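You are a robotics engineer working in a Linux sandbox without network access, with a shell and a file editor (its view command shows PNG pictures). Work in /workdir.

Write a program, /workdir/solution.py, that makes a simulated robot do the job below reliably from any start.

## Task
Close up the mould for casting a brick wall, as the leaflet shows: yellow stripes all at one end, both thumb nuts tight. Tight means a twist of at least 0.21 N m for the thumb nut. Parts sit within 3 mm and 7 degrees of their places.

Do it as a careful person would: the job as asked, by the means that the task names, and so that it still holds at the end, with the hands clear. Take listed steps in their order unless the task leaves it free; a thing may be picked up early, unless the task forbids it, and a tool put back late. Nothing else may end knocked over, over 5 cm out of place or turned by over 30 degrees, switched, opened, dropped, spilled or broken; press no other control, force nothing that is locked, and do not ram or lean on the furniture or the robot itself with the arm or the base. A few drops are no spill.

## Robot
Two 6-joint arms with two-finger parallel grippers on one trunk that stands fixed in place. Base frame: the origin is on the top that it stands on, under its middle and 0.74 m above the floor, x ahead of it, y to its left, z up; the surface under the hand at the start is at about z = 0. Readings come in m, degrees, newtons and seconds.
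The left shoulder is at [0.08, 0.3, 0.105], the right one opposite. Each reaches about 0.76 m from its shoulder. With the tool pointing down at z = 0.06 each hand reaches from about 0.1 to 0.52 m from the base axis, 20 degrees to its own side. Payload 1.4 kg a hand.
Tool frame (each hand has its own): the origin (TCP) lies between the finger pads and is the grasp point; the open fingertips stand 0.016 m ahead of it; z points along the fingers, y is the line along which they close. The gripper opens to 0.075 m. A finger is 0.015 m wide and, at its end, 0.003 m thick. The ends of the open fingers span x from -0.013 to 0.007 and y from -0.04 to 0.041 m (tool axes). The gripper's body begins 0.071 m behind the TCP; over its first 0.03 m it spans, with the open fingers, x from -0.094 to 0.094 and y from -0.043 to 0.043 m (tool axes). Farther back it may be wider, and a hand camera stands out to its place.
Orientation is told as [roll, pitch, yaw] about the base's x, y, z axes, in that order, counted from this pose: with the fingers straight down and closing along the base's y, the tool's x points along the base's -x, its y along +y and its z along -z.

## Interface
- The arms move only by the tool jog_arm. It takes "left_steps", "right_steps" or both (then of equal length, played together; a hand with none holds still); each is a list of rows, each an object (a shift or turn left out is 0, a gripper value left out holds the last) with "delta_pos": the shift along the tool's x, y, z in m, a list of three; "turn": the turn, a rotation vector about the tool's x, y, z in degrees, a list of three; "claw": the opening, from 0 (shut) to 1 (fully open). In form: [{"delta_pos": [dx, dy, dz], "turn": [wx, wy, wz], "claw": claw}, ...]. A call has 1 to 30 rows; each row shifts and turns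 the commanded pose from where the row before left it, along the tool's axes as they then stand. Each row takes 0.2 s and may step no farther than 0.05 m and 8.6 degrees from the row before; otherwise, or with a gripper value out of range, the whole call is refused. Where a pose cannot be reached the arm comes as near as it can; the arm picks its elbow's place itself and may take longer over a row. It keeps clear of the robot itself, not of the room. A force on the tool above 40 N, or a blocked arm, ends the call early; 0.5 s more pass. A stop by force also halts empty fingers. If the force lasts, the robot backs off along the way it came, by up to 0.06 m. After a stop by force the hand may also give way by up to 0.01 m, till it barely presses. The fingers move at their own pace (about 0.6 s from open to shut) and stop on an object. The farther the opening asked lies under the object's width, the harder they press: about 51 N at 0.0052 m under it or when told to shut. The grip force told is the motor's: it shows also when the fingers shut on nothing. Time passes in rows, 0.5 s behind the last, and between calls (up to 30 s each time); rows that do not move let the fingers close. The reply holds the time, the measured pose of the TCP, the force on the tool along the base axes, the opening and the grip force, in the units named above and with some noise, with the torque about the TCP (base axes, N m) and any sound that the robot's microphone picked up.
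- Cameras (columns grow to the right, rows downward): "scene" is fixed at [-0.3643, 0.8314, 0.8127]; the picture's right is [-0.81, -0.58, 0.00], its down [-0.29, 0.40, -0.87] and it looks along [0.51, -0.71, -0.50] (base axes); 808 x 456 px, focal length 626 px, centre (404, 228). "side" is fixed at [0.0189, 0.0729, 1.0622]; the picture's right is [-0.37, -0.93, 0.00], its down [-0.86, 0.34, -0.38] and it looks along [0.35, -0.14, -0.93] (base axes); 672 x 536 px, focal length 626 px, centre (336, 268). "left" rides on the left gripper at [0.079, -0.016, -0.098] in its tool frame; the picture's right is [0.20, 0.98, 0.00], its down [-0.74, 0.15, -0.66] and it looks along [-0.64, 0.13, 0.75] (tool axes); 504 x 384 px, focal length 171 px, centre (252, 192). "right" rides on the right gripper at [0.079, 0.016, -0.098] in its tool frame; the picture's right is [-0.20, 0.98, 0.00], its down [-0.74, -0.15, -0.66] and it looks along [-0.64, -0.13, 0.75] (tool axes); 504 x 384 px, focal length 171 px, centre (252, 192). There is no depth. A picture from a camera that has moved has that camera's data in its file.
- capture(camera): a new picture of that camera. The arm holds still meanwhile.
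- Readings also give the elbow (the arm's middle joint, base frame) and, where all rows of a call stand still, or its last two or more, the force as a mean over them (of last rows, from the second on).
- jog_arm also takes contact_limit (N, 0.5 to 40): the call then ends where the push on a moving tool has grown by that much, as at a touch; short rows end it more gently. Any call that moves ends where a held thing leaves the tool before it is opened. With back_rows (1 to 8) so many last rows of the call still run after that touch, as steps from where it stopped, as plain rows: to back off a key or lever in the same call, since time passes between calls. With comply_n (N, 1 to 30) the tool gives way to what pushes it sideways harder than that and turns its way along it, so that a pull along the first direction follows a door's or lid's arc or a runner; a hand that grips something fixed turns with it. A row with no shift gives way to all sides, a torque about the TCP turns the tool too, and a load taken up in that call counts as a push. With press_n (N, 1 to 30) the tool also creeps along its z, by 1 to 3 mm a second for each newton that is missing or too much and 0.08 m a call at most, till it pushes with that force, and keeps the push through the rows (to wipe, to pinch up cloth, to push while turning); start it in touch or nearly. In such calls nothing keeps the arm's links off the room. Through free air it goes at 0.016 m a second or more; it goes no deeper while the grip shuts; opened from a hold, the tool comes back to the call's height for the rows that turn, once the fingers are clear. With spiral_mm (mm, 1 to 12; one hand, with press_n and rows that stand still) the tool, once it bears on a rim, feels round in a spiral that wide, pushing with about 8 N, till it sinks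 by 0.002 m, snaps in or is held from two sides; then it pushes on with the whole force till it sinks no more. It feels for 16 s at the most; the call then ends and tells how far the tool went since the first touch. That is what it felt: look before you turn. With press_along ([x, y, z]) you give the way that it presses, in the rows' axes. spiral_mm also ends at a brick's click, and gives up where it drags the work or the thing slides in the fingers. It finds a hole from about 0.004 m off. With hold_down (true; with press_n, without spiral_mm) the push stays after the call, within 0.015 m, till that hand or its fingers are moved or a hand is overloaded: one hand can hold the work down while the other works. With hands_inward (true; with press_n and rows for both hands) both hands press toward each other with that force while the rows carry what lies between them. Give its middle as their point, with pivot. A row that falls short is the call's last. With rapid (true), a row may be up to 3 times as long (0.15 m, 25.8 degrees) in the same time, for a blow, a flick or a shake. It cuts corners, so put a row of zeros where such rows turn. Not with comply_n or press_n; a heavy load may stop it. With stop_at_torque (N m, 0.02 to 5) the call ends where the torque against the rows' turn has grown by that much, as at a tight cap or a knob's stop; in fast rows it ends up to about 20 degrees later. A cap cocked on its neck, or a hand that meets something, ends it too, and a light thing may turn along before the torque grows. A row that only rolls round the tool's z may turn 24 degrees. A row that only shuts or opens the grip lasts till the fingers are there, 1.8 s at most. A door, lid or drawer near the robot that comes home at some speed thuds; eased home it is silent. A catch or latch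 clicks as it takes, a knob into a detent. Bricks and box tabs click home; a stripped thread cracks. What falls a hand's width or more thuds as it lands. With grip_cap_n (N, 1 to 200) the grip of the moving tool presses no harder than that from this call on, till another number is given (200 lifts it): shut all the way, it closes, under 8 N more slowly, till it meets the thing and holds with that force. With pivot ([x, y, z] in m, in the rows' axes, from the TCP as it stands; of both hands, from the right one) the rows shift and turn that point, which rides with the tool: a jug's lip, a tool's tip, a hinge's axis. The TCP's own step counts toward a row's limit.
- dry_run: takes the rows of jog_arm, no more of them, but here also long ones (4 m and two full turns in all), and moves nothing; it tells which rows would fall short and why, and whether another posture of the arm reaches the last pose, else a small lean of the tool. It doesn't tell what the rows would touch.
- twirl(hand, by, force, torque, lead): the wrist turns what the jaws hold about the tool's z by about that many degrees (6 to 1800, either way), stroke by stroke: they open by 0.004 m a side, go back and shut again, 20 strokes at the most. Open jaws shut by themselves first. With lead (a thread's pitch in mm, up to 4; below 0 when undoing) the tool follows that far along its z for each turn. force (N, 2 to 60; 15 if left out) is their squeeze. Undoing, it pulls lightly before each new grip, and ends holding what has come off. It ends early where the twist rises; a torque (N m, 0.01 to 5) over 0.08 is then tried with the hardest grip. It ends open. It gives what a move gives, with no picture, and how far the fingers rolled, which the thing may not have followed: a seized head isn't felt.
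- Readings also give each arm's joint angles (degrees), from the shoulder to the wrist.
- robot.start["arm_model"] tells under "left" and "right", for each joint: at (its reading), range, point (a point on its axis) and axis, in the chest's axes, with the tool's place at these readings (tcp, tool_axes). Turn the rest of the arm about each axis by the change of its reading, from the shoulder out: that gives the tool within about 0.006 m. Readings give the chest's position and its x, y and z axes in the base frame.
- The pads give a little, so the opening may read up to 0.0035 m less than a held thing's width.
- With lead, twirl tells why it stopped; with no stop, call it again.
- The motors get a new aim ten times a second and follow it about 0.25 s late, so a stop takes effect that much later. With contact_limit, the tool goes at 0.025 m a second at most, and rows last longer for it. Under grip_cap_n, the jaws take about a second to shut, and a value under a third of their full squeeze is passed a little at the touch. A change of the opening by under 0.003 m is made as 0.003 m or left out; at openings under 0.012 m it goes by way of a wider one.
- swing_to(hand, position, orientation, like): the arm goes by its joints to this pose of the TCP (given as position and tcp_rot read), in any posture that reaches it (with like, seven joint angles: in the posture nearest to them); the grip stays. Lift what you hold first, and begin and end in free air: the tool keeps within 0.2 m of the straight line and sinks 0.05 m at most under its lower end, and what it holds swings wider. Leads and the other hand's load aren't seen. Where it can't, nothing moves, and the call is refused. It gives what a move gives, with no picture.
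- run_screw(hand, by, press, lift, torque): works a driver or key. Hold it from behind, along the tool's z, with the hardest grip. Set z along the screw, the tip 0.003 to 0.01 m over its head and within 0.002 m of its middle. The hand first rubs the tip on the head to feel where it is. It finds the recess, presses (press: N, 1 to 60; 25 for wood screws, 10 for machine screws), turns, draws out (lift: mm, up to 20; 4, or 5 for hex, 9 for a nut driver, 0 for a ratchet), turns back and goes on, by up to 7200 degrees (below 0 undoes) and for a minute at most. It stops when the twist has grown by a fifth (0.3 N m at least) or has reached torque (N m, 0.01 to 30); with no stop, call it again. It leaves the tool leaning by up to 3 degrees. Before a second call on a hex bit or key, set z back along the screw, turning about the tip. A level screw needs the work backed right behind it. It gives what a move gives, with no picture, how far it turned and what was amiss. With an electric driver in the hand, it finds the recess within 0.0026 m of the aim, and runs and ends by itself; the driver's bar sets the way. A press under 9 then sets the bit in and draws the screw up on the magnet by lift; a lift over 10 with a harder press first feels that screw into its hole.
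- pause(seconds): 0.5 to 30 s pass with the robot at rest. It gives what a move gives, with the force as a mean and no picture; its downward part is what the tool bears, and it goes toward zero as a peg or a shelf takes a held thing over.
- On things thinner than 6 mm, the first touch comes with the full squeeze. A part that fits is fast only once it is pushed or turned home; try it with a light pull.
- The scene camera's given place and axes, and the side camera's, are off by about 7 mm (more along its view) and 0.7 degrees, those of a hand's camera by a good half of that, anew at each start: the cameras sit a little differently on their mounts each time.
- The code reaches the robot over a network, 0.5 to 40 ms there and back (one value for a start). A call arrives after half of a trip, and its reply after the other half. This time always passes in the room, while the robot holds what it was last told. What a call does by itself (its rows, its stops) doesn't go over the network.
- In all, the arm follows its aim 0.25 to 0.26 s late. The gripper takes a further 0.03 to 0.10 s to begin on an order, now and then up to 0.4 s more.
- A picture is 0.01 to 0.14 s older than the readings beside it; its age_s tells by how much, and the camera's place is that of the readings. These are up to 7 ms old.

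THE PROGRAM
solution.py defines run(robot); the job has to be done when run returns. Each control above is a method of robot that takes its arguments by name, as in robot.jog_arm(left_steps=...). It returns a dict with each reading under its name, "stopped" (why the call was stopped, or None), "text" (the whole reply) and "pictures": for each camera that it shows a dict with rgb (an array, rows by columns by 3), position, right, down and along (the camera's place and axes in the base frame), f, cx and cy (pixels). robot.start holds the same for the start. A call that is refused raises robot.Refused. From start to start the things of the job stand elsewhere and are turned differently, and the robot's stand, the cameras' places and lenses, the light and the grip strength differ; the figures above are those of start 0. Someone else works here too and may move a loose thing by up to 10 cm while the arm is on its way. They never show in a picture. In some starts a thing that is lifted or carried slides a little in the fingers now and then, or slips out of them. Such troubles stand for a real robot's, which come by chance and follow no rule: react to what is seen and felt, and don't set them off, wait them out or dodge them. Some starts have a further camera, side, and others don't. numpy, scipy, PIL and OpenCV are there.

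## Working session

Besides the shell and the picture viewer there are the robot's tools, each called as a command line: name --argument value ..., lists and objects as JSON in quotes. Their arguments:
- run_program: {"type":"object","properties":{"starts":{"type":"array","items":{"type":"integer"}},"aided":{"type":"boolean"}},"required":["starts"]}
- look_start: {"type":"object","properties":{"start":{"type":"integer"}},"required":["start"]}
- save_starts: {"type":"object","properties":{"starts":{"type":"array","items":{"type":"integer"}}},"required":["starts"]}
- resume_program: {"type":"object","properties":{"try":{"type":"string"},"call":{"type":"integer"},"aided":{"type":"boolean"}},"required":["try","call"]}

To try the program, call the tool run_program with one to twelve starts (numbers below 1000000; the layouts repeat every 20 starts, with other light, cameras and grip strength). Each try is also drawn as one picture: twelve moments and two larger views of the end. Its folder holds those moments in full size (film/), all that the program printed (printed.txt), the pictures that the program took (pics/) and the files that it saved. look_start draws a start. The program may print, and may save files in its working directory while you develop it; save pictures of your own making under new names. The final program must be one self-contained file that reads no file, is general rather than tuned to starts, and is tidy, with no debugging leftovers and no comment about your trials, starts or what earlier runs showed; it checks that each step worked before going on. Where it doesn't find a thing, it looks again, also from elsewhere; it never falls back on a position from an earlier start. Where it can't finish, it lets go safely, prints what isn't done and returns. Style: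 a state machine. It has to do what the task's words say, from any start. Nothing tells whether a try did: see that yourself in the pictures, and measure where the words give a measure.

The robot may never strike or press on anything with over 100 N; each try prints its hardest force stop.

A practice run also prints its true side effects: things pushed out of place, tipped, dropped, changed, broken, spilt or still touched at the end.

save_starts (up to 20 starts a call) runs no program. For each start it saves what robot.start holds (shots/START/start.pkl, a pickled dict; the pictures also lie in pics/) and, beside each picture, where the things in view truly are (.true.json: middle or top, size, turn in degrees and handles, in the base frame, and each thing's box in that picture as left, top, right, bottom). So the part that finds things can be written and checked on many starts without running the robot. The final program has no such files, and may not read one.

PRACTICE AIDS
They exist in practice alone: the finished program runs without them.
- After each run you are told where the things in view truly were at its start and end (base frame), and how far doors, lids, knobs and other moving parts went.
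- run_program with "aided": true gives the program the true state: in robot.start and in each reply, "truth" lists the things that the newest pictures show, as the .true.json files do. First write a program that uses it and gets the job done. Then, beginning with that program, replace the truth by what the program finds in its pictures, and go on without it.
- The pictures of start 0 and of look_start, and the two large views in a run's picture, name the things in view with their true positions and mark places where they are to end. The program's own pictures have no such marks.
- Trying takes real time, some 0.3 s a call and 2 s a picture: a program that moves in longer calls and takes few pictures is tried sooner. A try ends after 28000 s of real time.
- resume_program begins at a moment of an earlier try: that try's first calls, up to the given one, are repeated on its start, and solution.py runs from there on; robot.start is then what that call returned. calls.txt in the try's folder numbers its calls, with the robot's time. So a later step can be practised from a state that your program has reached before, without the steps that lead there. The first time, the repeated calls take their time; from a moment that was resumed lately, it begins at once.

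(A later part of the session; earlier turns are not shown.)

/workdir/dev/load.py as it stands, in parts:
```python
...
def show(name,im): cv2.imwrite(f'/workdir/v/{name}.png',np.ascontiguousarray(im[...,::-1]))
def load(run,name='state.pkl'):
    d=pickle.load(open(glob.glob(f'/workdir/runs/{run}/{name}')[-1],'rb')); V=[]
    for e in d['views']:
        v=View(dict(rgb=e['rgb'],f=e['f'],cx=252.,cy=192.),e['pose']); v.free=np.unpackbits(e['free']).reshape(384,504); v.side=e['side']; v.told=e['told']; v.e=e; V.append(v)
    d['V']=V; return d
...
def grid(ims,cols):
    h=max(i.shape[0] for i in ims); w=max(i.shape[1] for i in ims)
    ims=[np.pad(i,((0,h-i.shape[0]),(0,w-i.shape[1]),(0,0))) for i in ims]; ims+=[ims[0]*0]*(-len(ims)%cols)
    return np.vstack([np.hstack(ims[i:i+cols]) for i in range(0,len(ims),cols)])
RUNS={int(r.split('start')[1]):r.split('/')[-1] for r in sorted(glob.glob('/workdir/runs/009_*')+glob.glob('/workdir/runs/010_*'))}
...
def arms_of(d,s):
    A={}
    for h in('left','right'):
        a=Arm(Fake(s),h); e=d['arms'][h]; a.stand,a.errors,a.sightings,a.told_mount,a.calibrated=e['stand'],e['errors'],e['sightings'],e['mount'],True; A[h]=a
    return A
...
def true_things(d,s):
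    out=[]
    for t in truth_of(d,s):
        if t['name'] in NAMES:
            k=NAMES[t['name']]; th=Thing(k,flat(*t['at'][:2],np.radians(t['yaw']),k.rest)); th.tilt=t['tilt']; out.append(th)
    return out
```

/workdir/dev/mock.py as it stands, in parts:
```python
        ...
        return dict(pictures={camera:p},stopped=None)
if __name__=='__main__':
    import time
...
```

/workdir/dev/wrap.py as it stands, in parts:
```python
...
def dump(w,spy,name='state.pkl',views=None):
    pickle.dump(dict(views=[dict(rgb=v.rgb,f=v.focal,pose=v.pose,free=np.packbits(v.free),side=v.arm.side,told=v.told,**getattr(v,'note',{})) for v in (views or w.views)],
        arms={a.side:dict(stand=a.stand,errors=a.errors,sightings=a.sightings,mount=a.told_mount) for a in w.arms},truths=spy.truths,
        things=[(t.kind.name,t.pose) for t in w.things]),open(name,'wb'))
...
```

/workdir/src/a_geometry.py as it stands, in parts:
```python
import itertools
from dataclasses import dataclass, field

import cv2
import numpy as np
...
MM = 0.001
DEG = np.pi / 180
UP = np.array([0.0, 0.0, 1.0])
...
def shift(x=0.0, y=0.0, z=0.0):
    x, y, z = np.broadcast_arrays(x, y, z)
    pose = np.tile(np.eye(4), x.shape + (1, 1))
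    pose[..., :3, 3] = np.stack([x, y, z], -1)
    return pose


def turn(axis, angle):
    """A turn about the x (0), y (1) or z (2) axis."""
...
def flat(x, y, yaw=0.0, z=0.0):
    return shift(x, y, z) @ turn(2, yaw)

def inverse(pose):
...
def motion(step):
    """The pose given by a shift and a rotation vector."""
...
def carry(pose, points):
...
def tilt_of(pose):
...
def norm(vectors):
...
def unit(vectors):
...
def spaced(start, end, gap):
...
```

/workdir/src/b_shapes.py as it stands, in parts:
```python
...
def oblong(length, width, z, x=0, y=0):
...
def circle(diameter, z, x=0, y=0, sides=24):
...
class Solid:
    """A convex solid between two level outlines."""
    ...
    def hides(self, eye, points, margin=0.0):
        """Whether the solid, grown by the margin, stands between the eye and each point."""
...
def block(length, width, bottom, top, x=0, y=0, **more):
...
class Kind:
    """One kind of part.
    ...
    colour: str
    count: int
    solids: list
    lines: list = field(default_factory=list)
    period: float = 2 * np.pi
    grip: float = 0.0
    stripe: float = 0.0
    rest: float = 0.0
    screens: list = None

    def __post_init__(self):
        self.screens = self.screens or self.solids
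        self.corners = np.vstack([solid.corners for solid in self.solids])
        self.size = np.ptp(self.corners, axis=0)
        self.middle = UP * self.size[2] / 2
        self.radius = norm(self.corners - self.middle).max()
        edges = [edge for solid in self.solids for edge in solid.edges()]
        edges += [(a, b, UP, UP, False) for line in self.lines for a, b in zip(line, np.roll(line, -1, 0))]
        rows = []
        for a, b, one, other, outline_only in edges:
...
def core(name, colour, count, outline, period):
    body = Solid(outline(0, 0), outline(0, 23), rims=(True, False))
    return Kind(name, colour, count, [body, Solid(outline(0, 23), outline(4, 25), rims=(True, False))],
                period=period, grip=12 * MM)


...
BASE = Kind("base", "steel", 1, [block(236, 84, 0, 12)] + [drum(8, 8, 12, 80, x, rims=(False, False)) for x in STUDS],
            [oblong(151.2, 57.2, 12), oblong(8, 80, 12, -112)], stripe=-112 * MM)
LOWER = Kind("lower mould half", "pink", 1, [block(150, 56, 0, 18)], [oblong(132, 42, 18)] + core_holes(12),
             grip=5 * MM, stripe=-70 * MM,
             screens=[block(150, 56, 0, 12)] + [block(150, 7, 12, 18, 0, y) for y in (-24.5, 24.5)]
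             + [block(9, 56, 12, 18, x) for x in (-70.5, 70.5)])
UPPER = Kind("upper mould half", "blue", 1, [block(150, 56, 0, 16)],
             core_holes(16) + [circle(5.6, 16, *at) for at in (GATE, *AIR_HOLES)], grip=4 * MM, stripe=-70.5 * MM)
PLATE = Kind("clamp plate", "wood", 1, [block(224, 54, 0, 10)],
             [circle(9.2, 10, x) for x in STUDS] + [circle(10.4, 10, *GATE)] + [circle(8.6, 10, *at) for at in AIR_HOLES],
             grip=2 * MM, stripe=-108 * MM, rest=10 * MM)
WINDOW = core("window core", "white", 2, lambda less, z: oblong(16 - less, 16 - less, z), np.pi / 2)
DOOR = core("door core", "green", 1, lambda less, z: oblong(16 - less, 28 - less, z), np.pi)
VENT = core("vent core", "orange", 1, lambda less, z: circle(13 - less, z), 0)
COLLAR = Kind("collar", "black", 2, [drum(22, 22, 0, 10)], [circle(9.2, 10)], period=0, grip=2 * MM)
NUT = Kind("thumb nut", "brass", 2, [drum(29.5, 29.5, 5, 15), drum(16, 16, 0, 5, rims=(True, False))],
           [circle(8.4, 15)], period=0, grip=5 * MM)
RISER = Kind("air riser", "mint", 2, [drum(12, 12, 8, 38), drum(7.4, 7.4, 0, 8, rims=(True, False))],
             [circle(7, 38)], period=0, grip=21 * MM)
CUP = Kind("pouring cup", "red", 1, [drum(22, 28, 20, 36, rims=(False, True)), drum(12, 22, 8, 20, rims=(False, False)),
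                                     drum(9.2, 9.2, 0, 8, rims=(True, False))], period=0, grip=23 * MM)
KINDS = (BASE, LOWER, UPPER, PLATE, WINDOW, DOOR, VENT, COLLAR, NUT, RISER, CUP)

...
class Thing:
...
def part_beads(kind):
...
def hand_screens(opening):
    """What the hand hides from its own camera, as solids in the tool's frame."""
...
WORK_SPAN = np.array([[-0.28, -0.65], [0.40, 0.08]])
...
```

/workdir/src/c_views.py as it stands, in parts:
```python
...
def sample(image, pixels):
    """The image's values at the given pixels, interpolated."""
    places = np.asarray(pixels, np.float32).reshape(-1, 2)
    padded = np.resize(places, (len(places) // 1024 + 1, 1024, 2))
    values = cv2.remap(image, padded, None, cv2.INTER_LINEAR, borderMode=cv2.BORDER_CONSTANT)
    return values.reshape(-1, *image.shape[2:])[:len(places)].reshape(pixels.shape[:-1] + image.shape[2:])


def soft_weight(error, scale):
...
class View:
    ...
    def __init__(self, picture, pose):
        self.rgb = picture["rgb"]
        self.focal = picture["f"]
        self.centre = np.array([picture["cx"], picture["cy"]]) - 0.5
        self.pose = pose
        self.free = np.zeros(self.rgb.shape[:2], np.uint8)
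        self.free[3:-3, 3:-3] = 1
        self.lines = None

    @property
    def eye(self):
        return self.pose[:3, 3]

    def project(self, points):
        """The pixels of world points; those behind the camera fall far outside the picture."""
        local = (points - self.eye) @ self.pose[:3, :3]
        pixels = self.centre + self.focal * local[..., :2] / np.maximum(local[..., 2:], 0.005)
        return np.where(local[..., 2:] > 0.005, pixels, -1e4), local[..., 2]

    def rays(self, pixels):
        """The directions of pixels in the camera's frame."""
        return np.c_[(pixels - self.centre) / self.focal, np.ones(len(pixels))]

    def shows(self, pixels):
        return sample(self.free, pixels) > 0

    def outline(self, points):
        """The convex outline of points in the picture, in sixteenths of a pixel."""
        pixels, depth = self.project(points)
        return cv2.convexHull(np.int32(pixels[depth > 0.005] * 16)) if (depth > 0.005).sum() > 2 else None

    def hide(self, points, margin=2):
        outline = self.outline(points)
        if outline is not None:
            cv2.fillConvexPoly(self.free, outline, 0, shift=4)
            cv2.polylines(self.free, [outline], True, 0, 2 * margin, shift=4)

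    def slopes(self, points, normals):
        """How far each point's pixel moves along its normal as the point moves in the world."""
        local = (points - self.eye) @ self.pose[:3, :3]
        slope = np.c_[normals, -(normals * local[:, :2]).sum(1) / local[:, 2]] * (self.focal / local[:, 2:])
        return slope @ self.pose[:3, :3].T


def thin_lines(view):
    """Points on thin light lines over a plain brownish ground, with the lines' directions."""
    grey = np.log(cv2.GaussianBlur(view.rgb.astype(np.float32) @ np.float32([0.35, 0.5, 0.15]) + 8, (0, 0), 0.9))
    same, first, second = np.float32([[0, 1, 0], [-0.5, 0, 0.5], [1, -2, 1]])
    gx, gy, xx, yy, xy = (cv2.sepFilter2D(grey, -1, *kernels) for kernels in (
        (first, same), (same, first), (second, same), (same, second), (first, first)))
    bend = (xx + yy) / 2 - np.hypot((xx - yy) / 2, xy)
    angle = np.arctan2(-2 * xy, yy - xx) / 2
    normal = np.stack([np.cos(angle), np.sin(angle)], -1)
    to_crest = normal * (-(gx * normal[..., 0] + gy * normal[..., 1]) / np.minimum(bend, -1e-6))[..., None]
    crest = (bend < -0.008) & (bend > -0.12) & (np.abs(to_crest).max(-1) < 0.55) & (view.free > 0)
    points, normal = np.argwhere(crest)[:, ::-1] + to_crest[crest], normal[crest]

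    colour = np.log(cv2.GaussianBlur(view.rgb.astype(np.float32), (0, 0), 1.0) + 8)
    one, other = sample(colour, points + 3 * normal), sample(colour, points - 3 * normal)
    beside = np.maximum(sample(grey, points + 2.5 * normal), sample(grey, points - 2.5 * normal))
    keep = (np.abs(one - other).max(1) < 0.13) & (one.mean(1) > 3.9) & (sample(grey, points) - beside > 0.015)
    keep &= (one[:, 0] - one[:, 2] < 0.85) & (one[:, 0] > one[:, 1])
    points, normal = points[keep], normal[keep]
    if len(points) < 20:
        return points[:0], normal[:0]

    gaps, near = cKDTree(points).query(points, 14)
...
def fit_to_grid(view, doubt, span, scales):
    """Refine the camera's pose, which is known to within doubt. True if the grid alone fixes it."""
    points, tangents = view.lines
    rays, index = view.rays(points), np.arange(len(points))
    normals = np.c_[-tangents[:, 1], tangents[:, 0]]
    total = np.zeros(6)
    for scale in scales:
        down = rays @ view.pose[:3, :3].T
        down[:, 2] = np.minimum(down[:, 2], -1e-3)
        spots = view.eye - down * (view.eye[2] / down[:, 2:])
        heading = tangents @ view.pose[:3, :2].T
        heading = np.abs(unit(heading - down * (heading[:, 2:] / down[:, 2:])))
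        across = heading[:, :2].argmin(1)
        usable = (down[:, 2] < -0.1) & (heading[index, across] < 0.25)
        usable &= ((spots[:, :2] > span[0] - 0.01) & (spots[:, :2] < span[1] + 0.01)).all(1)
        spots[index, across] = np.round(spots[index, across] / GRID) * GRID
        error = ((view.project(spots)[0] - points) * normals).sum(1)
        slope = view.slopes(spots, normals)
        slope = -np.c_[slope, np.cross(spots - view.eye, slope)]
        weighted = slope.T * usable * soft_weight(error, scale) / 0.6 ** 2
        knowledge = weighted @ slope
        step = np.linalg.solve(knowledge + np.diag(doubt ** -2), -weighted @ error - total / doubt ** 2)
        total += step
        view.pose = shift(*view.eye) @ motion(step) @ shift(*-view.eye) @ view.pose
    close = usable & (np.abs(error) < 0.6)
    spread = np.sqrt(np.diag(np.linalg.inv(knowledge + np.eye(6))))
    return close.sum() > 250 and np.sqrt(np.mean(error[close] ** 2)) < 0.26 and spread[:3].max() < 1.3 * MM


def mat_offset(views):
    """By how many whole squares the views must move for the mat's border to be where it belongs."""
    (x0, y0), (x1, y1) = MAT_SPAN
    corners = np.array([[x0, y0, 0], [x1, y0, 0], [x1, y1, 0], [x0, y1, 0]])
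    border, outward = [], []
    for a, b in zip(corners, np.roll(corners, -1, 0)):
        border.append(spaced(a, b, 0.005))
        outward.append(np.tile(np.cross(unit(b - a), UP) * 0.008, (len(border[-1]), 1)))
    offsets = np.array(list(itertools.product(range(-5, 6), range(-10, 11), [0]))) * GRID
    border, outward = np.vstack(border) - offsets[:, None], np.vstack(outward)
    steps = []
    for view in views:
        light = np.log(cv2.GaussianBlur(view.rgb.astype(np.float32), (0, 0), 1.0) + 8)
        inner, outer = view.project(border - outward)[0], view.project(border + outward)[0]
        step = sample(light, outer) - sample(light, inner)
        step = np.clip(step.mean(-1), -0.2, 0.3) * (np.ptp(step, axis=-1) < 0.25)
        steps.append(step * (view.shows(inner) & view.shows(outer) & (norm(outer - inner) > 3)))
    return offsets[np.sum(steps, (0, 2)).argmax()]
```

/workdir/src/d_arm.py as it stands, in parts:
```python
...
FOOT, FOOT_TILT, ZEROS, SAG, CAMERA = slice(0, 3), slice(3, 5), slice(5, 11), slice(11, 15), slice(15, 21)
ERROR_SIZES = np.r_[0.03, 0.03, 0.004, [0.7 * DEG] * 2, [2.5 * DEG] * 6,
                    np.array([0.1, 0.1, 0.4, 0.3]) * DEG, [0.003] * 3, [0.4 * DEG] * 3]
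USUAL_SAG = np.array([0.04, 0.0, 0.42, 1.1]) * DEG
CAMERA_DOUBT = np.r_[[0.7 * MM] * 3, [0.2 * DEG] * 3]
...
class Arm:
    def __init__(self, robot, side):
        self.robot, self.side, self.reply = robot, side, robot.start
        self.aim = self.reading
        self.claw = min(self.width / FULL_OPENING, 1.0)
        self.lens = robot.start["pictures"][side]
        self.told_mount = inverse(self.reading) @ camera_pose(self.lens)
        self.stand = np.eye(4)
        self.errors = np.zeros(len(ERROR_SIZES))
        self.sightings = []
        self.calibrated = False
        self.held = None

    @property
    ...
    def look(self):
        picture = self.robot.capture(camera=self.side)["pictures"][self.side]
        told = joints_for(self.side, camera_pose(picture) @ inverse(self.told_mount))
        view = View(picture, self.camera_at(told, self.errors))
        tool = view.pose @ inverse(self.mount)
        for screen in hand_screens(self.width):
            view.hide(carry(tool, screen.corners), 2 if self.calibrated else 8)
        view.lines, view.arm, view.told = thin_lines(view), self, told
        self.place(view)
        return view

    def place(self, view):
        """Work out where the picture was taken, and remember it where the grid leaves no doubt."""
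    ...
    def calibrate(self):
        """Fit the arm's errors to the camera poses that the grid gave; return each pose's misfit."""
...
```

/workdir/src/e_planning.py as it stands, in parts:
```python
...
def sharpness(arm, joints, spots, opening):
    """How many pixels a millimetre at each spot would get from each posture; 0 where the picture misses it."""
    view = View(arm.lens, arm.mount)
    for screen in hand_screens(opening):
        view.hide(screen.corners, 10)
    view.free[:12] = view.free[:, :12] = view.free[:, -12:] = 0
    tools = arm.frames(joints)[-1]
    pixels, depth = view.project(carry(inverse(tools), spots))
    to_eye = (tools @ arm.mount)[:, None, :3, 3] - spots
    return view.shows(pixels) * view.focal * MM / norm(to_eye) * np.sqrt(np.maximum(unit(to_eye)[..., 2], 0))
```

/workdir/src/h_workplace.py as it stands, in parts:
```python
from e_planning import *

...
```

View /workdir/v/a.png

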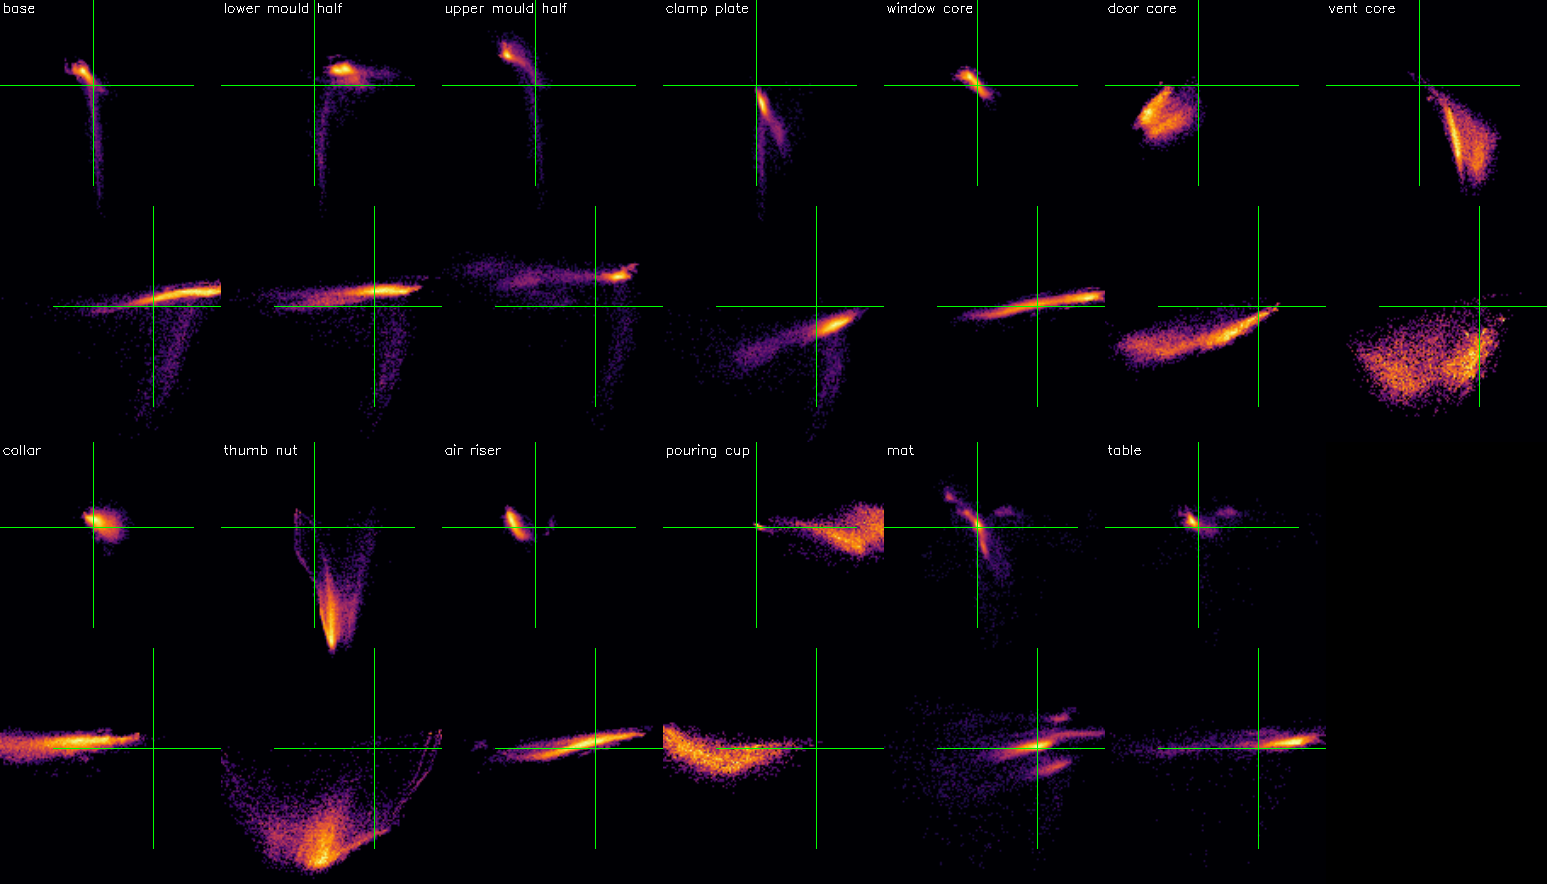

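```bash
cd /workdir; python3 - <<'E'
s=open('src/c_views.py').read()
s=s.replace('''        self.free = np.zeros(self.rgb.shape[:2], np.uint8)
        self.free[3:-3, 3:-3] = 1
        self.lines = None
''','''        self.free = np.zeros(self.rgb.shape[:2], np.uint8)
        self.free[3:-3, 3:-3] = 1
        self.hand = None
        self.mat_colour = None

    @cached_property
    def logs(self):
        return np.log(cv2.GaussianBlur(self.rgb.astype(np.float32), (0, 0), 0.8) + 10)

    @cached_property
    def lines(self):
        return thin_lines(self)

    @cached_property
    def gradient(self):
        """The change of each colour along the picture's two axes."""
        smooth = cv2.GaussianBlur(self.rgb.astype(np.float32), (0, 0), 0.6)
        return [cv2.Scharr(smooth, -1, dx, 1 - dx, scale=1 / 32) for dx in (1, 0)]

    @cached_property
    def grain(self):
        """Edge directions as doubled angles, of a length that tells how clear the edge is."""
        gx, gy = self.gradient
        doubled = np.dstack([(gx * gx - gy * gy).sum(-1), 2 * (gx * gy).sum(-1)])
        return cv2.GaussianBlur(doubled / (norm(doubled)[..., None] + 60), (0, 0), 0.7)

    @cached_property
    def tints(self):
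        """Redness, blueness, lightness and lightness over the surroundings, all against the mat's."""
        red, green, blue = np.moveaxis(self.logs - self.mat_colour, -1, 0)
        light = (red + green + blue) / 3
        around = cv2.medianBlur(np.uint8(np.clip(light * 80 + 160, 0, 255)), 51) / 80 - 2
        return np.dstack([red - green, blue - green, light, light - around]).astype(np.float32)
''')
s=s.replace('''    def shows(self, pixels):
        return sample(self.free, pixels) > 0
''','''    def shows(self, pixels):
        return sample(self.free, pixels) == 1
''')
s=s.replace('''    def hide(self, points, margin=2):
        outline = self.outline(points)
        if outline is not None:
            cv2.fillConvexPoly(self.free, outline, 0, shift=4)
            cv2.polylines(self.free, [outline], True, 0, 2 * margin, shift=4)
''','''    def paint(self, mask, points, value=0, margin=2):
        outline = self.outline(points)
        if outline is not None:
            cv2.fillConvexPoly(mask, outline, value, shift=4)
            cv2.polylines(mask, [outline], True, value, 2 * margin, shift=4)

    def add_hand(self, tool, opening, margin):
        """Mark where the camera's own hand is in the picture."""
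        self.hand = tool @ inverse(tool @ inverse(self.pose) @ self.pose), hand_screens(opening)
''')
a=s.index('    def add_hand'); b=s.index('    def slopes')
s=s[:a]+'''    def add_hand(self, mount, opening, margin):
        """Mark the pixels that the camera's own hand covers with a 2."""
        self.hand = inverse(mount), hand_screens(opening)
        mask = np.ones_like(self.free)
        for screen in self.hand[1]:
            self.paint(mask, carry(self.pose @ self.hand[0], screen.corners), 2, margin)
        self.free *= mask

'''+s[b:]
s=s.replace("(view.free > 0)","(view.free == 1)")
s=s.replace('''    colour = np.log(cv2.GaussianBlur(view.rgb.astype(np.float32), (0, 0), 1.0) + 8)
    one, other = sample(colour, points + 3 * normal), sample(colour, points - 3 * normal)''','''    one, other = sample(view.logs, points + 3 * normal), sample(view.logs, points - 3 * normal)''')
s=s.replace('''        light = np.log(cv2.GaussianBlur(view.rgb.astype(np.float32), (0, 0), 1.0) + 8)
''','').replace("sample(light, outer) - sample(light, inner)","sample(view.logs, outer) - sample(view.logs, inner)")
s=s.replace('''    close = usable & (np.abs(error) < 0.6)
''','''    close = usable & (np.abs(error) < 0.6)
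    if close.sum() > 100:
        view.mat_colour = np.median(sample(view.logs, (points + 3 * normals)[close]), 0)
''')
s=s.replace("    padded = np.resize(places,","    padded = np.resize(places,")
open('src/c_views.py','w').write(s)
s=open('src/a_geometry.py').read()
s=s.replace("from dataclasses import dataclass, field\n","from dataclasses import dataclass, field\nfrom functools import cached_property\n")
open('src/a_geometry.py','w').write(s)
s=open('src/d_arm.py').read()
a=s.index('        tool = view.pose @ inverse(self.mount)'); b=s.index('        self.place(view)')
s=s[:a]+'''        view.add_hand(self.mount, self.width, 2 if self.calibrated else 8)
        view.arm, view.told, view.mat_colour = self, told, self.mat_colour
'''+s[b:]
s=s.replace("        self.held = None\n","        self.mat_colour = None\n        self.held = None\n")
s=s.replace('''ERROR_SIZES = np.r_[0.03, 0.03, 0.004, [0.7 * DEG] * 2, [2.5 * DEG] * 6,
                    np.array([0.1, 0.1, 0.4, 0.3]) * DEG, [0.003] * 3, [0.4 * DEG] * 3]''','''ERROR_SIZES = np.r_[0.03, 0.03, 0.004, np.array([0.4, 1.2, 1, 0.7, 0.7, 2.5, 2, 2.5, 0.05, 0.05, 0.2, 0.2]) * DEG,
                    0.004, 0.003, 0.005, [0.4 * DEG] * 3]''').replace("USUAL_SAG = np.array([0.04, 0.0, 0.42, 1.1])","USUAL_SAG = np.array([0.04, 0.0, 0.4, 1.15])")
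open('src/d_arm.py','w').write(s)
s=open('src/e_planning.py').read()
s=s.replace('''    for screen in hand_screens(opening):
        view.hide(screen.corners, 10)
''','''    view.add_hand(arm.mount, opening, 10)
''')
open('src/e_planning.py','w').write(s)

s=open('src/b_shapes.py').read()
s=s.replace('''    screens: list = None

''','''    screens: list = None
    topples: bool = False

''')
s=s.replace("period=period, grip=12 * MM)","period=period, grip=12 * MM, topples=True)").replace("period=0, grip=21 * MM)","period=0, grip=21 * MM, topples=True)").replace("period=0, grip=23 * MM)","period=0, grip=23 * MM, topples=True)")
s=s.replace("[oblong(151.2, 57.2, 12), oblong(8, 80, 12, -112)], stripe","[oblong(8, 80, 12, -112)], stripe")
s=s.replace('''KINDS = (''','''RACK = Kind("rack", "wood", 1, [block(140, 30, 0, 12)], [circle(9, 12, x) for x in (-52, 0, 52)], period=np.pi)
LEAFLET = Kind("leaflet", "paper", 1, [Solid(oblong(2, 420, 0), oblong(2, 420, 262, 145))])
KINDS = (''')
open('src/b_shapes.py','w').write(s)
E
cat > src/f_finding.py <<'E'
from e_planning import *


# ---------------------------------------------------------------------------
# Finding the parts: colour says roughly where, edges say exactly.
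# ---------------------------------------------------------------------------

# Ranges of redness, blueness, lightness and lightness over the surroundings.
ANY = (-9, 9)
COLOURS = {"steel": ((-0.25, -0.03), (0.09, 0.27), (-0.4, 9), ANY),
           "pink": ((0.17, 0.7), (0.02, 0.35), (-1.0, 9), ANY),
           "blue": ((-9, -0.15), (0.23, 9), ANY, ANY),
           "wood": ((-0.02, 0.3), (-0.6, -0.11), (-0.15, 9), ANY),
           "yellow": ((-0.1, 0.2), (-9, -0.45), (-0.25, 9), ANY),
           "white": ((-0.22, 0.0), (0.02, 0.22), (0.15, 9), (0.1, 9)),
           "green": ((-9, -0.25), (-9, -0.1), ANY, ANY),
           "orange": ((0.33, 1.0), (-9, -0.33), ANY, ANY),
           "black": ((-0.15, 0.35), (-0.14, 0.25), (-9, -0.35), (-9, -0.25)),
           "brass": ((0.0, 0.42), (-9, -0.6), (-9, 0.1), ANY),
           "mint": ((-0.45, -0.17), (-0.17, 0.2), ANY, ANY),
           "red": ((0.7, 9), (-0.4, 9), ANY, ANY),
           "paper": ((-0.2, 0.05), (0.0, 0.25), (0.2, 9), ANY)}
ON_TABLE = np.array([0.01, 0.01, 1e-5, 1e-4, 1e-4, 0.3])


def coloured(view, colour, pixels):
    low, high = np.array(COLOURS[colour], np.float32).T
    tints = sample(view.tints, pixels)
    return np.clip(np.minimum(tints - low, high - tints).min(-1) / 0.06 + 0.5, 0, 1)


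def unhidden(view, points, things, margin=1.0 * MM):
    """Which points are in the picture, and behind neither the hand nor one of the things."""
    mask = sample(view.free, np.round(view.project(points)[0]))
    seen = mask > 0
    screens = [(thing.pose, thing.kind.screens, margin) for thing in things
               if norm(thing.middle - points.mean(0)) < thing.kind.radius + 0.2]
    if (mask == 2).any():
        screens.append((view.pose @ view.hand[0], view.hand[1], 1.2 * MM))
    for pose, solids, grown in screens:
        local = carry(inverse(pose), np.vstack([view.eye, points]))
        for solid in solids:
            seen &= ~solid.hides(local[0], local[1:], grown)
    return seen


def edges_facing(view, thing):
    """Points on the thing's edges that face the camera, and the edges' normals in the picture."""
    edges, eye = thing.kind.edges, carry(inverse(thing.pose), [view.eye])[0]
    one, other = (((eye - edges[:, :3]) * edges[:, k:k + 3]).sum(1) > 0 for k in (6, 9))
    edges = edges[np.where(edges[:, 12] > 0, one != other, one | other)]
    for solid in thing.kind.screens:
        edges = edges[~solid.hides(eye, edges[:, :3], -0.3 * MM)]
    points = carry(thing.pose, edges[:, :3])
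    along = view.project(points + edges[:, 3:6] @ thing.pose[:3, :3].T * MM)[0] - view.project(points)[0]
    return points, unit(along) @ [[0, 1], [-1, 0]], norm(along)


def seen_edges(view, thing, others):
    """The edge points that the picture shows, each with its normal and its worth for a fit."""
    points, normals, length = edges_facing(view, thing)
    seen = unhidden(view, points, [other for other in others if other is not thing])
    points, normals, length = points[seen], normals[seen], length[seen]
    pixels = view.project(points)[0]
    crowded = np.zeros(len(points), bool)
    a, b = cKDTree(pixels).query_pairs(3.0, output_type="ndarray").T
    side_by_side = (np.abs((normals[a] * normals[b]).sum(1)) > 0.9) & (norm(points[a] - points[b]) > 1.6 * MM)
    side_by_side &= np.abs(((pixels[a] - pixels[b]) * normals[a]).sum(1)) > 0.4 * norm(pixels[a] - pixels[b])
    crowded[a[side_by_side]] = crowded[b[side_by_side]] = True
    return points, normals, np.minimum(length, 1) * np.where(crowded, 0.15, 1)


def steps_across(view, pixels, normals, reach):
    """Where the colour steps along each normal, and how surely each place is an edge of that direction."""
    offsets = np.arange(-reach, reach + 0.01, 0.5)
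    gx, gy = (sample(part, pixels[:, None] + offsets[:, None] * normals[:, None]) for part in view.gradient)
    nx, ny = normals.T[..., None, None]
    across, along = norm(gx * nx + gy * ny), norm(gy * nx - gx * ny)[:, 1:-1]
    before, here, after = across[:, :-2], across[:, 1:-1], across[:, 2:]
    peak = (here >= before) & (here > after) & (here > 1.5 * along)
    places = offsets[1:-1] + 0.25 * (after - before) / np.maximum(2 * here - before - after, 1e-6)
    sure = peak * here ** 2 / (here ** 2 + 6.0 ** 2) * np.sqrt(here / (across.max(1, keepdims=True) + 1e-6))
    return np.where(peak, places, 99), sure


def fit(views, group, others, doubt, scales=(2.5, 1.5, 1.0, 0.6, 0.5)):
    """Move a rigid group of things onto their edges in the pictures.

    doubt says how far it may shift and turn, in the frame of its first thing.
    Returns the share of the edges that were found, and the doubt that is left.
    """
    total, knowledge, found, expected = np.zeros(6), np.eye(6), 0, 0
    for round_, scale in enumerate(scales):
        if round_ % 3 == 0:
            sights = [(view, thing, carry(inverse(thing.pose), points), normals, worth)
                      for view in views for thing in group
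                      for points, normals, worth in [seen_edges(view, thing, [*others, *group])] if len(points)]
        frame = group[0].pose
        knowledge, pull, found, expected = np.diag(doubt ** -2), -total / doubt ** 2, 0, 0
        for view, thing, points, normals, worth in sights:
            points = carry(thing.pose, points)
            places, sure = steps_across(view, view.project(points)[0], normals, 2 * scale + 1)
            weight = sure * soft_weight(places, scale)
            best = np.arange(len(points)), weight.argmax(1)
            slope = view.slopes(points, normals) @ frame[:3, :3]
            slope = np.c_[slope, np.cross(carry(inverse(frame), points), slope)]
            weighted = slope.T * weight[best] * worth / 0.5 ** 2
            knowledge, pull = knowledge + weighted @ slope, pull + weighted @ places[best]
            found += (np.minimum(2 * sure * soft_weight(places, 1.5), 1).max(1) * worth).sum()
            expected += worth.sum()
        step = np.linalg.solve(knowledge, pull) * (1.4 if round_ < len(scales) - 1 else 1)
        total += step
        for thing in group:
            thing.pose = frame @ motion(step) @ inverse(frame) @ thing.pose
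    return found / (expected + 3), np.sqrt(np.diag(np.linalg.inv(knowledge)))


def upper_points(kind):
    """Points well inside the thing's outline."""
    points = part_beads(kind)[:, :3]
    if kind.radius > 0.05:
        points = points[np.abs(points[:, 0]) < kind.size[0] / 2 - 0.018]
        return points[::len(points) // 40 + 1] * [1, 1, 0] + UP * kind.solids[0].high[0, 2]
    solid = kind.solids[0]
    return solid.middle + 0.65 * (solid.corners[::len(solid.low) // 4] - solid.middle)


def evidence(views, thing, others, shifts=np.zeros((1, 3))):
    """How well edges, colour and stripe agree with the thing at its pose and at shifted ones; each from 0 to 1."""
    kind = thing.kind
    patches = [(kind.colour, upper_points(kind))]
    if kind.stripe:
        patches.append(("yellow", spaced([kind.stripe, -0.02, 0], [kind.stripe, 0.02, 0], 0.005) + patches[0][1][0] * UP))
    sums, counts = np.zeros((3, len(shifts))), np.full((3, 1), 1e-6)
    for view in views:
        points, normals, length = edges_facing(view, thing)
        seen = np.flatnonzero(unhidden(view, points, others))
        seen = seen[::len(seen) // 120 + 1]
        doubled = np.c_[normals[:, 0] ** 2 - normals[:, 1] ** 2, 2 * normals.prod(1)] * np.minimum(length, 1)[:, None]
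        sums[0] += (sample(view.grain, view.project(points[seen] + shifts[:, None])[0]) * doubled[seen]).sum((1, 2))
        counts[0] += norm(doubled[seen]).sum() + 1
        for row, (colour, points) in enumerate(patches, 1):
            points = carry(thing.pose, points)
            points = points[unhidden(view, points, others)]
            sums[row] += coloured(view, colour, view.project(points + shifts[:, None])[0]).sum(1)
            counts[row] += len(points)
    return sums / counts


def merit(agreement):
    return agreement[0] + 0.3 * agreement[1] + 0.3 * agreement[2]


def nearest_views(views, spot, others, count):
    seeing = [view for view in views if unhidden(view, spot[None], others)[0]]
    return sorted(seeing, key=lambda view: norm(view.eye - spot) ** 1.5 / np.sqrt(view.eye[2]))[:count]


def square_of_shifts(reach, gap):
    steps = spaced(-reach, reach, gap)
    return np.array(list(itertools.product(steps, steps, [0])))


def search(views, kind, poses, others, reach):
    """The thing that best explains the pictures near one of the poses, and its merit."""
    shifts, trials = square_of_shifts(reach, max(reach / 5, 1.5 * MM)), []
    for pose in poses:
        merits = merit(evidence(views[:4], Thing(kind, pose), others, shifts))
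        trials.append((merits.max(), shift(*shifts[merits.argmax()]) @ pose))
    results = []
    for _, pose in sorted(trials, key=lambda trial: -trial[0])[:3]:
        thing = Thing(kind, pose)
        slide_to_edges(views, thing, others)
        results.append((merit(evidence(views, thing, others))[0], thing))
    return max(results, key=lambda result: result[0])[::-1]


def slide_to_edges(views, thing, others):
    """Fit a thing that lies on the table, where it can only slide and spin."""
    anchor = Thing(NOTHING, shift(*thing.middle))
    return fit(views, [anchor, thing], others, ON_TABLE)


def ways_to_lie(kind):
    """The poses that a thing can come to rest in with its middle over the origin; upright first."""
    turns = [np.eye(4)]
    if kind.topples:
        slope = 0.0
        if kind.period == 0:
            rims = norm(kind.corners[:, :2]), kind.corners[:, 2]
            angles = np.arange(0, 40) * DEG
            heights = [np.max(rims[0] * np.cos(a) - (rims[1] - 0.6 * kind.size[2]) * np.sin(a)) for a in angles]
            slope = angles[np.argmin(heights)]
        turns += [turn(1, np.pi / 2 - slope)] + [turn(0, np.pi / 2)] * (kind.period == np.pi)
    if kind in (NUT, CUP, RISER):
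        turns.append(turn(1, np.pi))
    return [shift(*-carry(way, [kind.middle])[0, :2], kind.rest - carry(way, kind.corners)[:, 2].min()) @ way
            for way in turns]


def poses_near(kind, spot, yaw):
    if kind.radius > 0.05:
        return flat(*spot[:2], yaw + np.array([-3, -1.5, 0, 1.5, 3]) * DEG, spot[2])
    poses = []
    for way in ways_to_lie(kind):
        span = (np.pi if kind.period else 2 * np.pi) if 0.1 < tilt_of(way) < 3 else kind.period
        poses += list(flat(*spot[:2], np.arange(0, span + 1e-3 * (span == 0), 15 * DEG)) @ way)
    return poses


def colour_map(views, colour, spots, others):
    """How much of the pictures' weight says that each spot has this colour."""
    votes, weights = np.zeros(spots.shape[:2]), np.zeros(spots.shape[:2])
    for view in views:
        free = view.free.copy()
        for thing in others:
            view.paint(free, carry(thing.pose, thing.kind.solids[0].corners), 0, 1)
        pixels, distance = view.project(spots)[0], norm(spots - view.eye)
        weight = (sample(free, pixels) == 1) * view.eye[2] * 0.2 ** 2 / distance ** 3
        votes += weight * coloured(view, colour, pixels)
        weights += weight
    return np.float32(votes / (weights + 0.03))


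def footprint_filter(length, width, x, yaw, gap, radius):
    """Weights that favour a colour on an oblong and not round it."""
    steps = np.arange(-round(radius / gap), round(radius / gap) + 1) * gap
    along = steps[:, None] * np.cos(yaw) + steps * np.sin(yaw) - x
    across = steps * np.cos(yaw) - steps[:, None] * np.sin(yaw)
    outside = np.maximum(np.abs(along) - length / 2, np.abs(across) - width / 2)
    inside, ring = outside < 0, (outside > 0.002) & (outside < 0.012)
    return np.float32(inside / inside.sum() - 0.8 * ring / ring.sum())


def likely_places(views, kind, others, span, height):
    """Places and yaws where the colour suggests a thing of this kind, the likeliest first."""
    large = kind.radius > 0.05
    gap = 3 * MM if large else 2 * MM
    x, y = (np.arange(low, high, gap) for low, high in span.T)
    spots = np.stack(np.broadcast_arrays(x[:, None], y, height), -1)
    body = colour_map(views, kind.colour, spots, others)
    stripe = colour_map(views, "yellow", spots, others) if kind.stripe else None
    yaws = np.arange(0, kind.period, 4 * DEG) if large else [0]
    length, width = kind.size[:2] if large else [0.85 * kind.size[0]] * 2
    scores = []
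    for yaw in yaws:
        shape = yaw, gap, kind.radius + 0.014
        scores.append(cv2.filter2D(body, -1, footprint_filter(length, width, 0, *shape), borderType=0))
        if kind.stripe:
            scores[-1] += 0.7 * cv2.filter2D(stripe, -1, footprint_filter(0.008, width, kind.stripe, *shape), borderType=0)
    best, which = np.max(scores, 0), np.argmax(scores, 0)
    while best.max() > 0.06:
        at = np.unravel_index(best.argmax(), best.shape)
        yield spots[at] * [1, 1, 0], yaws[which[at]], best[at]
        best[norm(spots - spots[at]) < 0.018] = 0


def find(views, kind, others, count, span=WORK_SPAN):
    """Up to so many things of a kind that the pictures show besides the others, with their merits."""
    height = kind.rest + kind.solids[0].high[0, 2] if kind.radius > 0.05 or kind is WINDOW else 0.6 * kind.size[2]
    results = []
    for spot, yaw, score in itertools.islice(likely_places(views, kind, others, span, height), 3 + 3 * count):
        close = nearest_views(views, spot + UP * height, others, 7)
        if close:
            large = kind.radius > 0.05
            results.append((*search(close, kind, poses_near(kind, spot + UP * kind.rest, yaw), others, 0.0075), score))
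    chosen = []
    for thing, worth, score in sorted(results, key=lambda result: -result[1]):
        if all(norm(thing.middle - other.middle) > 0.015 for other, *_ in chosen):
            chosen.append((thing, worth, score))
    return chosen
E
python3 - <<'E'
s=open('/workdir/src/f_finding.py').read()
s=s.replace('''    anchor = Thing(NOTHING, shift(*thing.middle))
    return fit(views, [anchor, thing], others, ON_TABLE)''','''    return fit(views, [thing], others, shift(*thing.middle), ON_TABLE)''')
s=s.replace("def fit(views, group, others, doubt,","def fit(views, group, others, frame, doubt,").replace("in the frame of its first thing","in the given frame").replace("        frame = group[0].pose\n","")
open('/workdir/src/f_finding.py','w').write(s)
s=open('/workdir/src/h_workplace.py').read()
s=s.replace("from e_planning","from f_finding")
open('/workdir/src/h_workplace.py','w').write(s)
E
cat > dev/recal.py <<'E'
from load import *
def replay(s):
    d=load(RUNS[s]); A=arms_of(d,s); f=f'/workdir/runs/{RUNS[s]}/recal.pkl'
    for v in d['V']:
        a=A[v.side]; v.arm=a; v.free[:]=0; v.free[3:-3,3:-3]=1; v.add_hand(a.mount,.015,3)
    if not os.path.exists(f):
        for a in A.values():
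            for k in range(2):
                a.sightings=[]
                for v in d['V']:
                    if v.arm is a: a.place(v)
                a.calibrate()
            c=np.median([v.mat_colour for v in d['V'] if v.arm is a and v.mat_colour is not None],0)
            for v in d['V']:
                if v.arm is a and v.mat_colour is None: v.mat_colour=c
        pickle.dump(([(v.pose,v.mat_colour) for v in d['V']],{h:a.errors for h,a in A.items()}),open(f,'wb'))
    P,E=pickle.load(open(f,'rb'))
    for v,(p,c) in zip(d['V'],P): v.pose,v.mat_colour=p,c
    for h in E: A[h].errors=E[h]
    d['A']=A; return d
def overlay(v,things,others=(),k=4,box=None,pad=12):
    P=[v.project(seen_edges(v,t,[*things,*others])[0])[0] for t in things]; Q=np.vstack(P)
    if box is None:
        c=v.project(carry(things[0].pose,things[0].kind.corners))[0]; box=np.r_[c.min(0)-pad,c.max(0)+pad]
    x0,y0,x1,y1=np.clip(box,0,[500,380,504,384]).astype(int)
    if k<0: k=-k/max(x1-x0,y1-y0,1)
    im=cv2.resize(v.rgb[y0:y1,x0:x1],None,fx=k,fy=k,interpolation=cv2.INTER_CUBIC)
    for q in (Q-[x0,y0]+.5)*k-.5:
        if 0<=q[0]<im.shape[1]-1 and 0<=q[1]<im.shape[0]-1: im[int(round(q[1])),int(round(q[0]))]=(0,255,255)
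    return im
E
cat > dev/t_find.py <<'E'
from recal import *
from multiprocessing import Pool
def one(s):
    d=replay(s); V=d['V']; T=true_things(d,s); known=[]; out=[]; t0=time.time(); res=[]
    for kind in (LOWER,UPPER,PLATE,RACK,BASE,CUP,DOOR,VENT,NUT,RISER,COLLAR,WINDOW):
        R=find(V,kind,known,kind.count); o=''
        for i,(t,m,sc) in enumerate(R[:kind.count+1]):
            c=[u for u in T if u.kind is kind]; e=min([norm((u.middle-t.middle)[:2]) for u in c]+[9])*1000
            o+=f"{'|' if i==kind.count else ''}{m:.2f}"+('' if (e<2)==(i<kind.count) or kind is RACK else f'!{e:.0f}')+('L' if tilt_of(t.pose)>.1 and i<kind.count else '')+' '
        known+=[r[0] for r in R[:kind.count]]; out.append(kind.name[:2].upper()+' '+o)
    pickle.dump([(t.kind.name,t.pose) for t in known],open(f'/workdir/runs/{RUNS[s]}/found.pkl','wb'))
    return f"{s} {time.time()-t0:.0f}s "+''.join(out)
if __name__=='__main__':
    cv2.setNumThreads(1)
    for r in Pool(2).imap(one,[int(a) for a in sys.argv[1:]] or sorted(RUNS)): print(r,flush=True)
E
cd dev; export OMP_NUM_THREADS=1 OPENBLAS_NUM_THREADS=1; time python3 t_find.py 100 109
```

```text
100 28s LO 1.32 |0.63 UP 1.26 |0.63 CL 1.34 |0.71 RA 0.76 |0.51 BA 1.19 |0.40 PO 0.66!3 |0.52 DO 0.87 |0.36 VE 0.91 |0.49 TH 0.99 0.75 |0.25 AI 0.84 0.78 |0.44 CO 0.93 0.86 |0.42 WI 0.67 0.62 |0.52 
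109 29s LO 1.33 |0.73 UP 1.31 |0.64 CL 1.35 |0.66 RA 0.76 |0.57 BA 1.29 |0.70 PO 0.84L |0.41 DO 0.86 |0.36 VE 1.01 |0.35 TH 0.95 0.85 |0.04 AI 0.76 0.68 |0.56 CO 0.97 0.97 |0.42 WI 0.66 0.60 |0.47 
real	0m31.863s
user	1m0.428s
sys	0m0.732s
```

```bash
cd /workdir/dev; export OMP_NUM_THREADS=1 OPENBLAS_NUM_THREADS=1; time python3 t_find.py; cat > t_over.py <<'E'
from recal import *
K={k.name:k for k in (*KINDS,RACK,LEAFLET)}
def found(s): return [Thing(K[n],p) for n,p in pickle.load(open(f'/workdir/runs/{RUNS[s]}/found.pkl','rb'))]
if __name__=='__main__':
  rows=[]
  for kind in (CUP,RISER,NUT,WINDOW,RACK):
    c=[]
    for s in (101,104,107,110,112,114,116):
        V=replay(s)['V']; T=found(s)
        for t in T:
            if t.kind is kind:
                for v in V:
                    r=norm(v.eye-t.middle); cs=(v.eye-t.middle)[2]/r
                    if unhidden(v,carry(t.pose,kind.corners),[u for u in T if u is not t]).all(): c.append((r+cs*.35*(kind is not WINDOW),overlay(v,[t],T,-200,pad=5)))
    rows+=[im for _,im in sorted(c,key=lambda a:a[0])[:8]]
  show('a',grid(rows,8))
E
python3 t_over.py
```

```text
100 29s LO 1.32 |0.63 UP 1.26 |0.63 CL 1.34 |0.71 RA 0.76 |0.51 BA 1.19 |0.40 PO 0.66!3 |0.52 DO 0.87 |0.36 VE 0.91 |0.49 TH 0.99 0.75 |0.25 AI 0.84 0.78 |0.44 CO 0.93 0.86 |0.42 WI 0.67 0.62 |0.52 
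101 30s LO 1.33 |0.77 UP 1.37 |0.69 CL 1.33 |0.63 RA 0.82 |0.67 BA 1.31 |0.71 PO 0.90 |0.41 DO 0.91 |0.35 VE 1.03 |0.34 TH 1.01 0.92 |0.14 AI 0.82 0.71 |0.46 CO 1.03 0.97 |0.42 WI 0.62 0.54!167L |0.51!1 
102 29s LO 1.34 |0.75 UP 1.32 |0.67 CL 1.34 |0.72 RA 0.79 |0.59 BA 1.18 |0.51 PO 0.84!2 |0.49 DO 0.87 |0.27 VE 1.01 |0.38 TH 0.91 0.88 |0.10 AI 0.57!530L 0.56!522L |0.53!1 CO 0.95 0.95 |0.40 WI 0.70 0.66 |0.40 
103 29s LO 1.33 |0.68 UP 1.20 |0.70 CL 1.35 |0.68 RA 0.82 |0.65 BA 1.27 |0.65 PO 0.88!2 |0.50 DO 0.85 |0.24 VE 0.91 |0.29 TH 1.04 0.99 AI 0.83 0.64 |0.49 CO 0.99 0.76 |0.34 WI 0.54 0.54 |0.39 
104 30s LO 1.31 |0.72 UP 1.20 |0.66 CL 1.34 |0.64 RA 0.83 |0.56 BA 1.28 |0.72 PO 0.85!2 |0.47 DO 0.79 |0.27 VE 1.00 |0.28 TH 0.99 0.99 AI 0.80 0.78 |0.56 CO 0.97 0.94 |0.48 WI 0.48 0.47 |0.42 
107 31s LO 1.32 |0.76 UP 1.32 |0.63 CL 1.34 |0.71 RA 0.75 |0.53 BA 1.21 |0.67 PO 0.95 |0.34 DO 0.80 |0.36 VE 1.01 |0.32 TH 0.98 0.85 AI 0.84 0.57 |0.42 CO 0.98 0.94 |0.56 WI 0.69 0.51 |0.40 
108 30s LO 1.31 |0.72 UP 1.37 |0.71 CL 1.35 |0.67 RA 0.74 |0.62 BA 1.29 |0.67 PO 0.89!2 |0.51 DO 0.82 |0.30 VE 0.98 |0.35 TH 1.00 0.86 AI 0.76 0.72 |0.47 CO 0.94 0.90 |0.48 WI 0.65 0.44 |0.28 
109 30s LO 1.33 |0.73 UP 1.31 |0.64 CL 1.35 |0.66 RA 0.76 |0.57 BA 1.29 |0.70 PO 0.84L |0.41 DO 0.86 |0.36 VE 1.01 |0.35 TH 0.95 0.85 |0.04 AI 0.76 0.68 |0.56 CO 0.97 0.97 |0.42 WI 0.66 0.60 |0.47 
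110 26s LO 1.32 |0.63 UP 1.33 |0.64 CL 1.37 |0.64 RA 0.79 |0.57 BA 1.20 |0.65 PO 0.91 |0.43 DO 0.87 |0.27 VE 0.88 |0.31 TH 1.01 0.98 AI 0.76 0.62 |0.49 CO 1.02 1.00 |0.43 WI 0.64 0.63 |0.41 
112 26s LO 1.32 |0.69 UP 1.33 |0.64 CL 1.34 |0.64 RA 0.76 |0.55 BA 1.17 |0.58 PO 0.93!2 |0.42 DO 0.85 |0.44 VE 0.98 |0.31 TH 1.02 0.99 AI 0.85 0.83 |0.51 CO 1.01 0.97 |0.40 WI 0.71 0.69 |0.31 
113 28s LO 1.36 |0.73 UP 1.27 |0.60 CL 1.35 |0.69 RA 0.79 |0.58 BA 1.27 |0.61 PO 0.78 |0.33 DO 0.88 |0.30 VE 1.01 |0.30 TH 0.91 0.57 AI 0.79 0.49!505L |0.45 CO 0.97 0.75 |0.33 WI 0.54 0.44 |0.41 
114 28s LO 1.36 |0.74 UP 1.36 |0.63 CL 1.35 |0.69 RA 0.84 |0.58 BA 1.28 |0.68 PO 1.05 |0.38 DO 0.89 |0.29 VE 1.02 |0.30 TH 1.02 0.99 AI 0.92 0.85 |0.49 CO 0.99 0.88 |0.43 WI 0.62 0.55 |0.36 
116 28s LO 1.33 |0.50 UP 1.37 |0.67 CL 1.35 |0.65 RA 0.68 |0.54 BA 1.23 |0.63 PO 1.02 DO 0.81 |0.39 VE 0.90 |0.39 TH 0.99 0.88 AI 0.79 0.60 |0.50 CO 1.01 0.83 |0.41 WI 0.68 0.52 |0.34 
118 28s LO 1.35 |0.76 UP 1.20 |0.66 CL 1.38 |0.65 RA 0.82 |0.57 BA 1.26 |0.71 PO 0.74!3 |0.51 DO 0.75 |0.36 VE 0.83 |0.28 TH 0.98 0.93 |0.09 AI 0.79 0.62 |0.46 CO 0.95 0.89 |0.42 WI 0.60 0.56!174L |0.44 
119 28s LO 1.38 |0.75 UP 1.04 |0.63 CL 1.34 |0.72 RA 0.77 |0.60 BA 1.28 |0.69 PO 0.94 |0.26 DO 0.78 |0.32 VE 1.02 |0.38 TH 0.91 0.89 AI 0.75 0.74 |0.48 CO 1.00 0.99 |0.39 WI 0.56 0.54 |0.34 
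real	3m59.851s
user	7m25.647s
sys	0m2.041s
```

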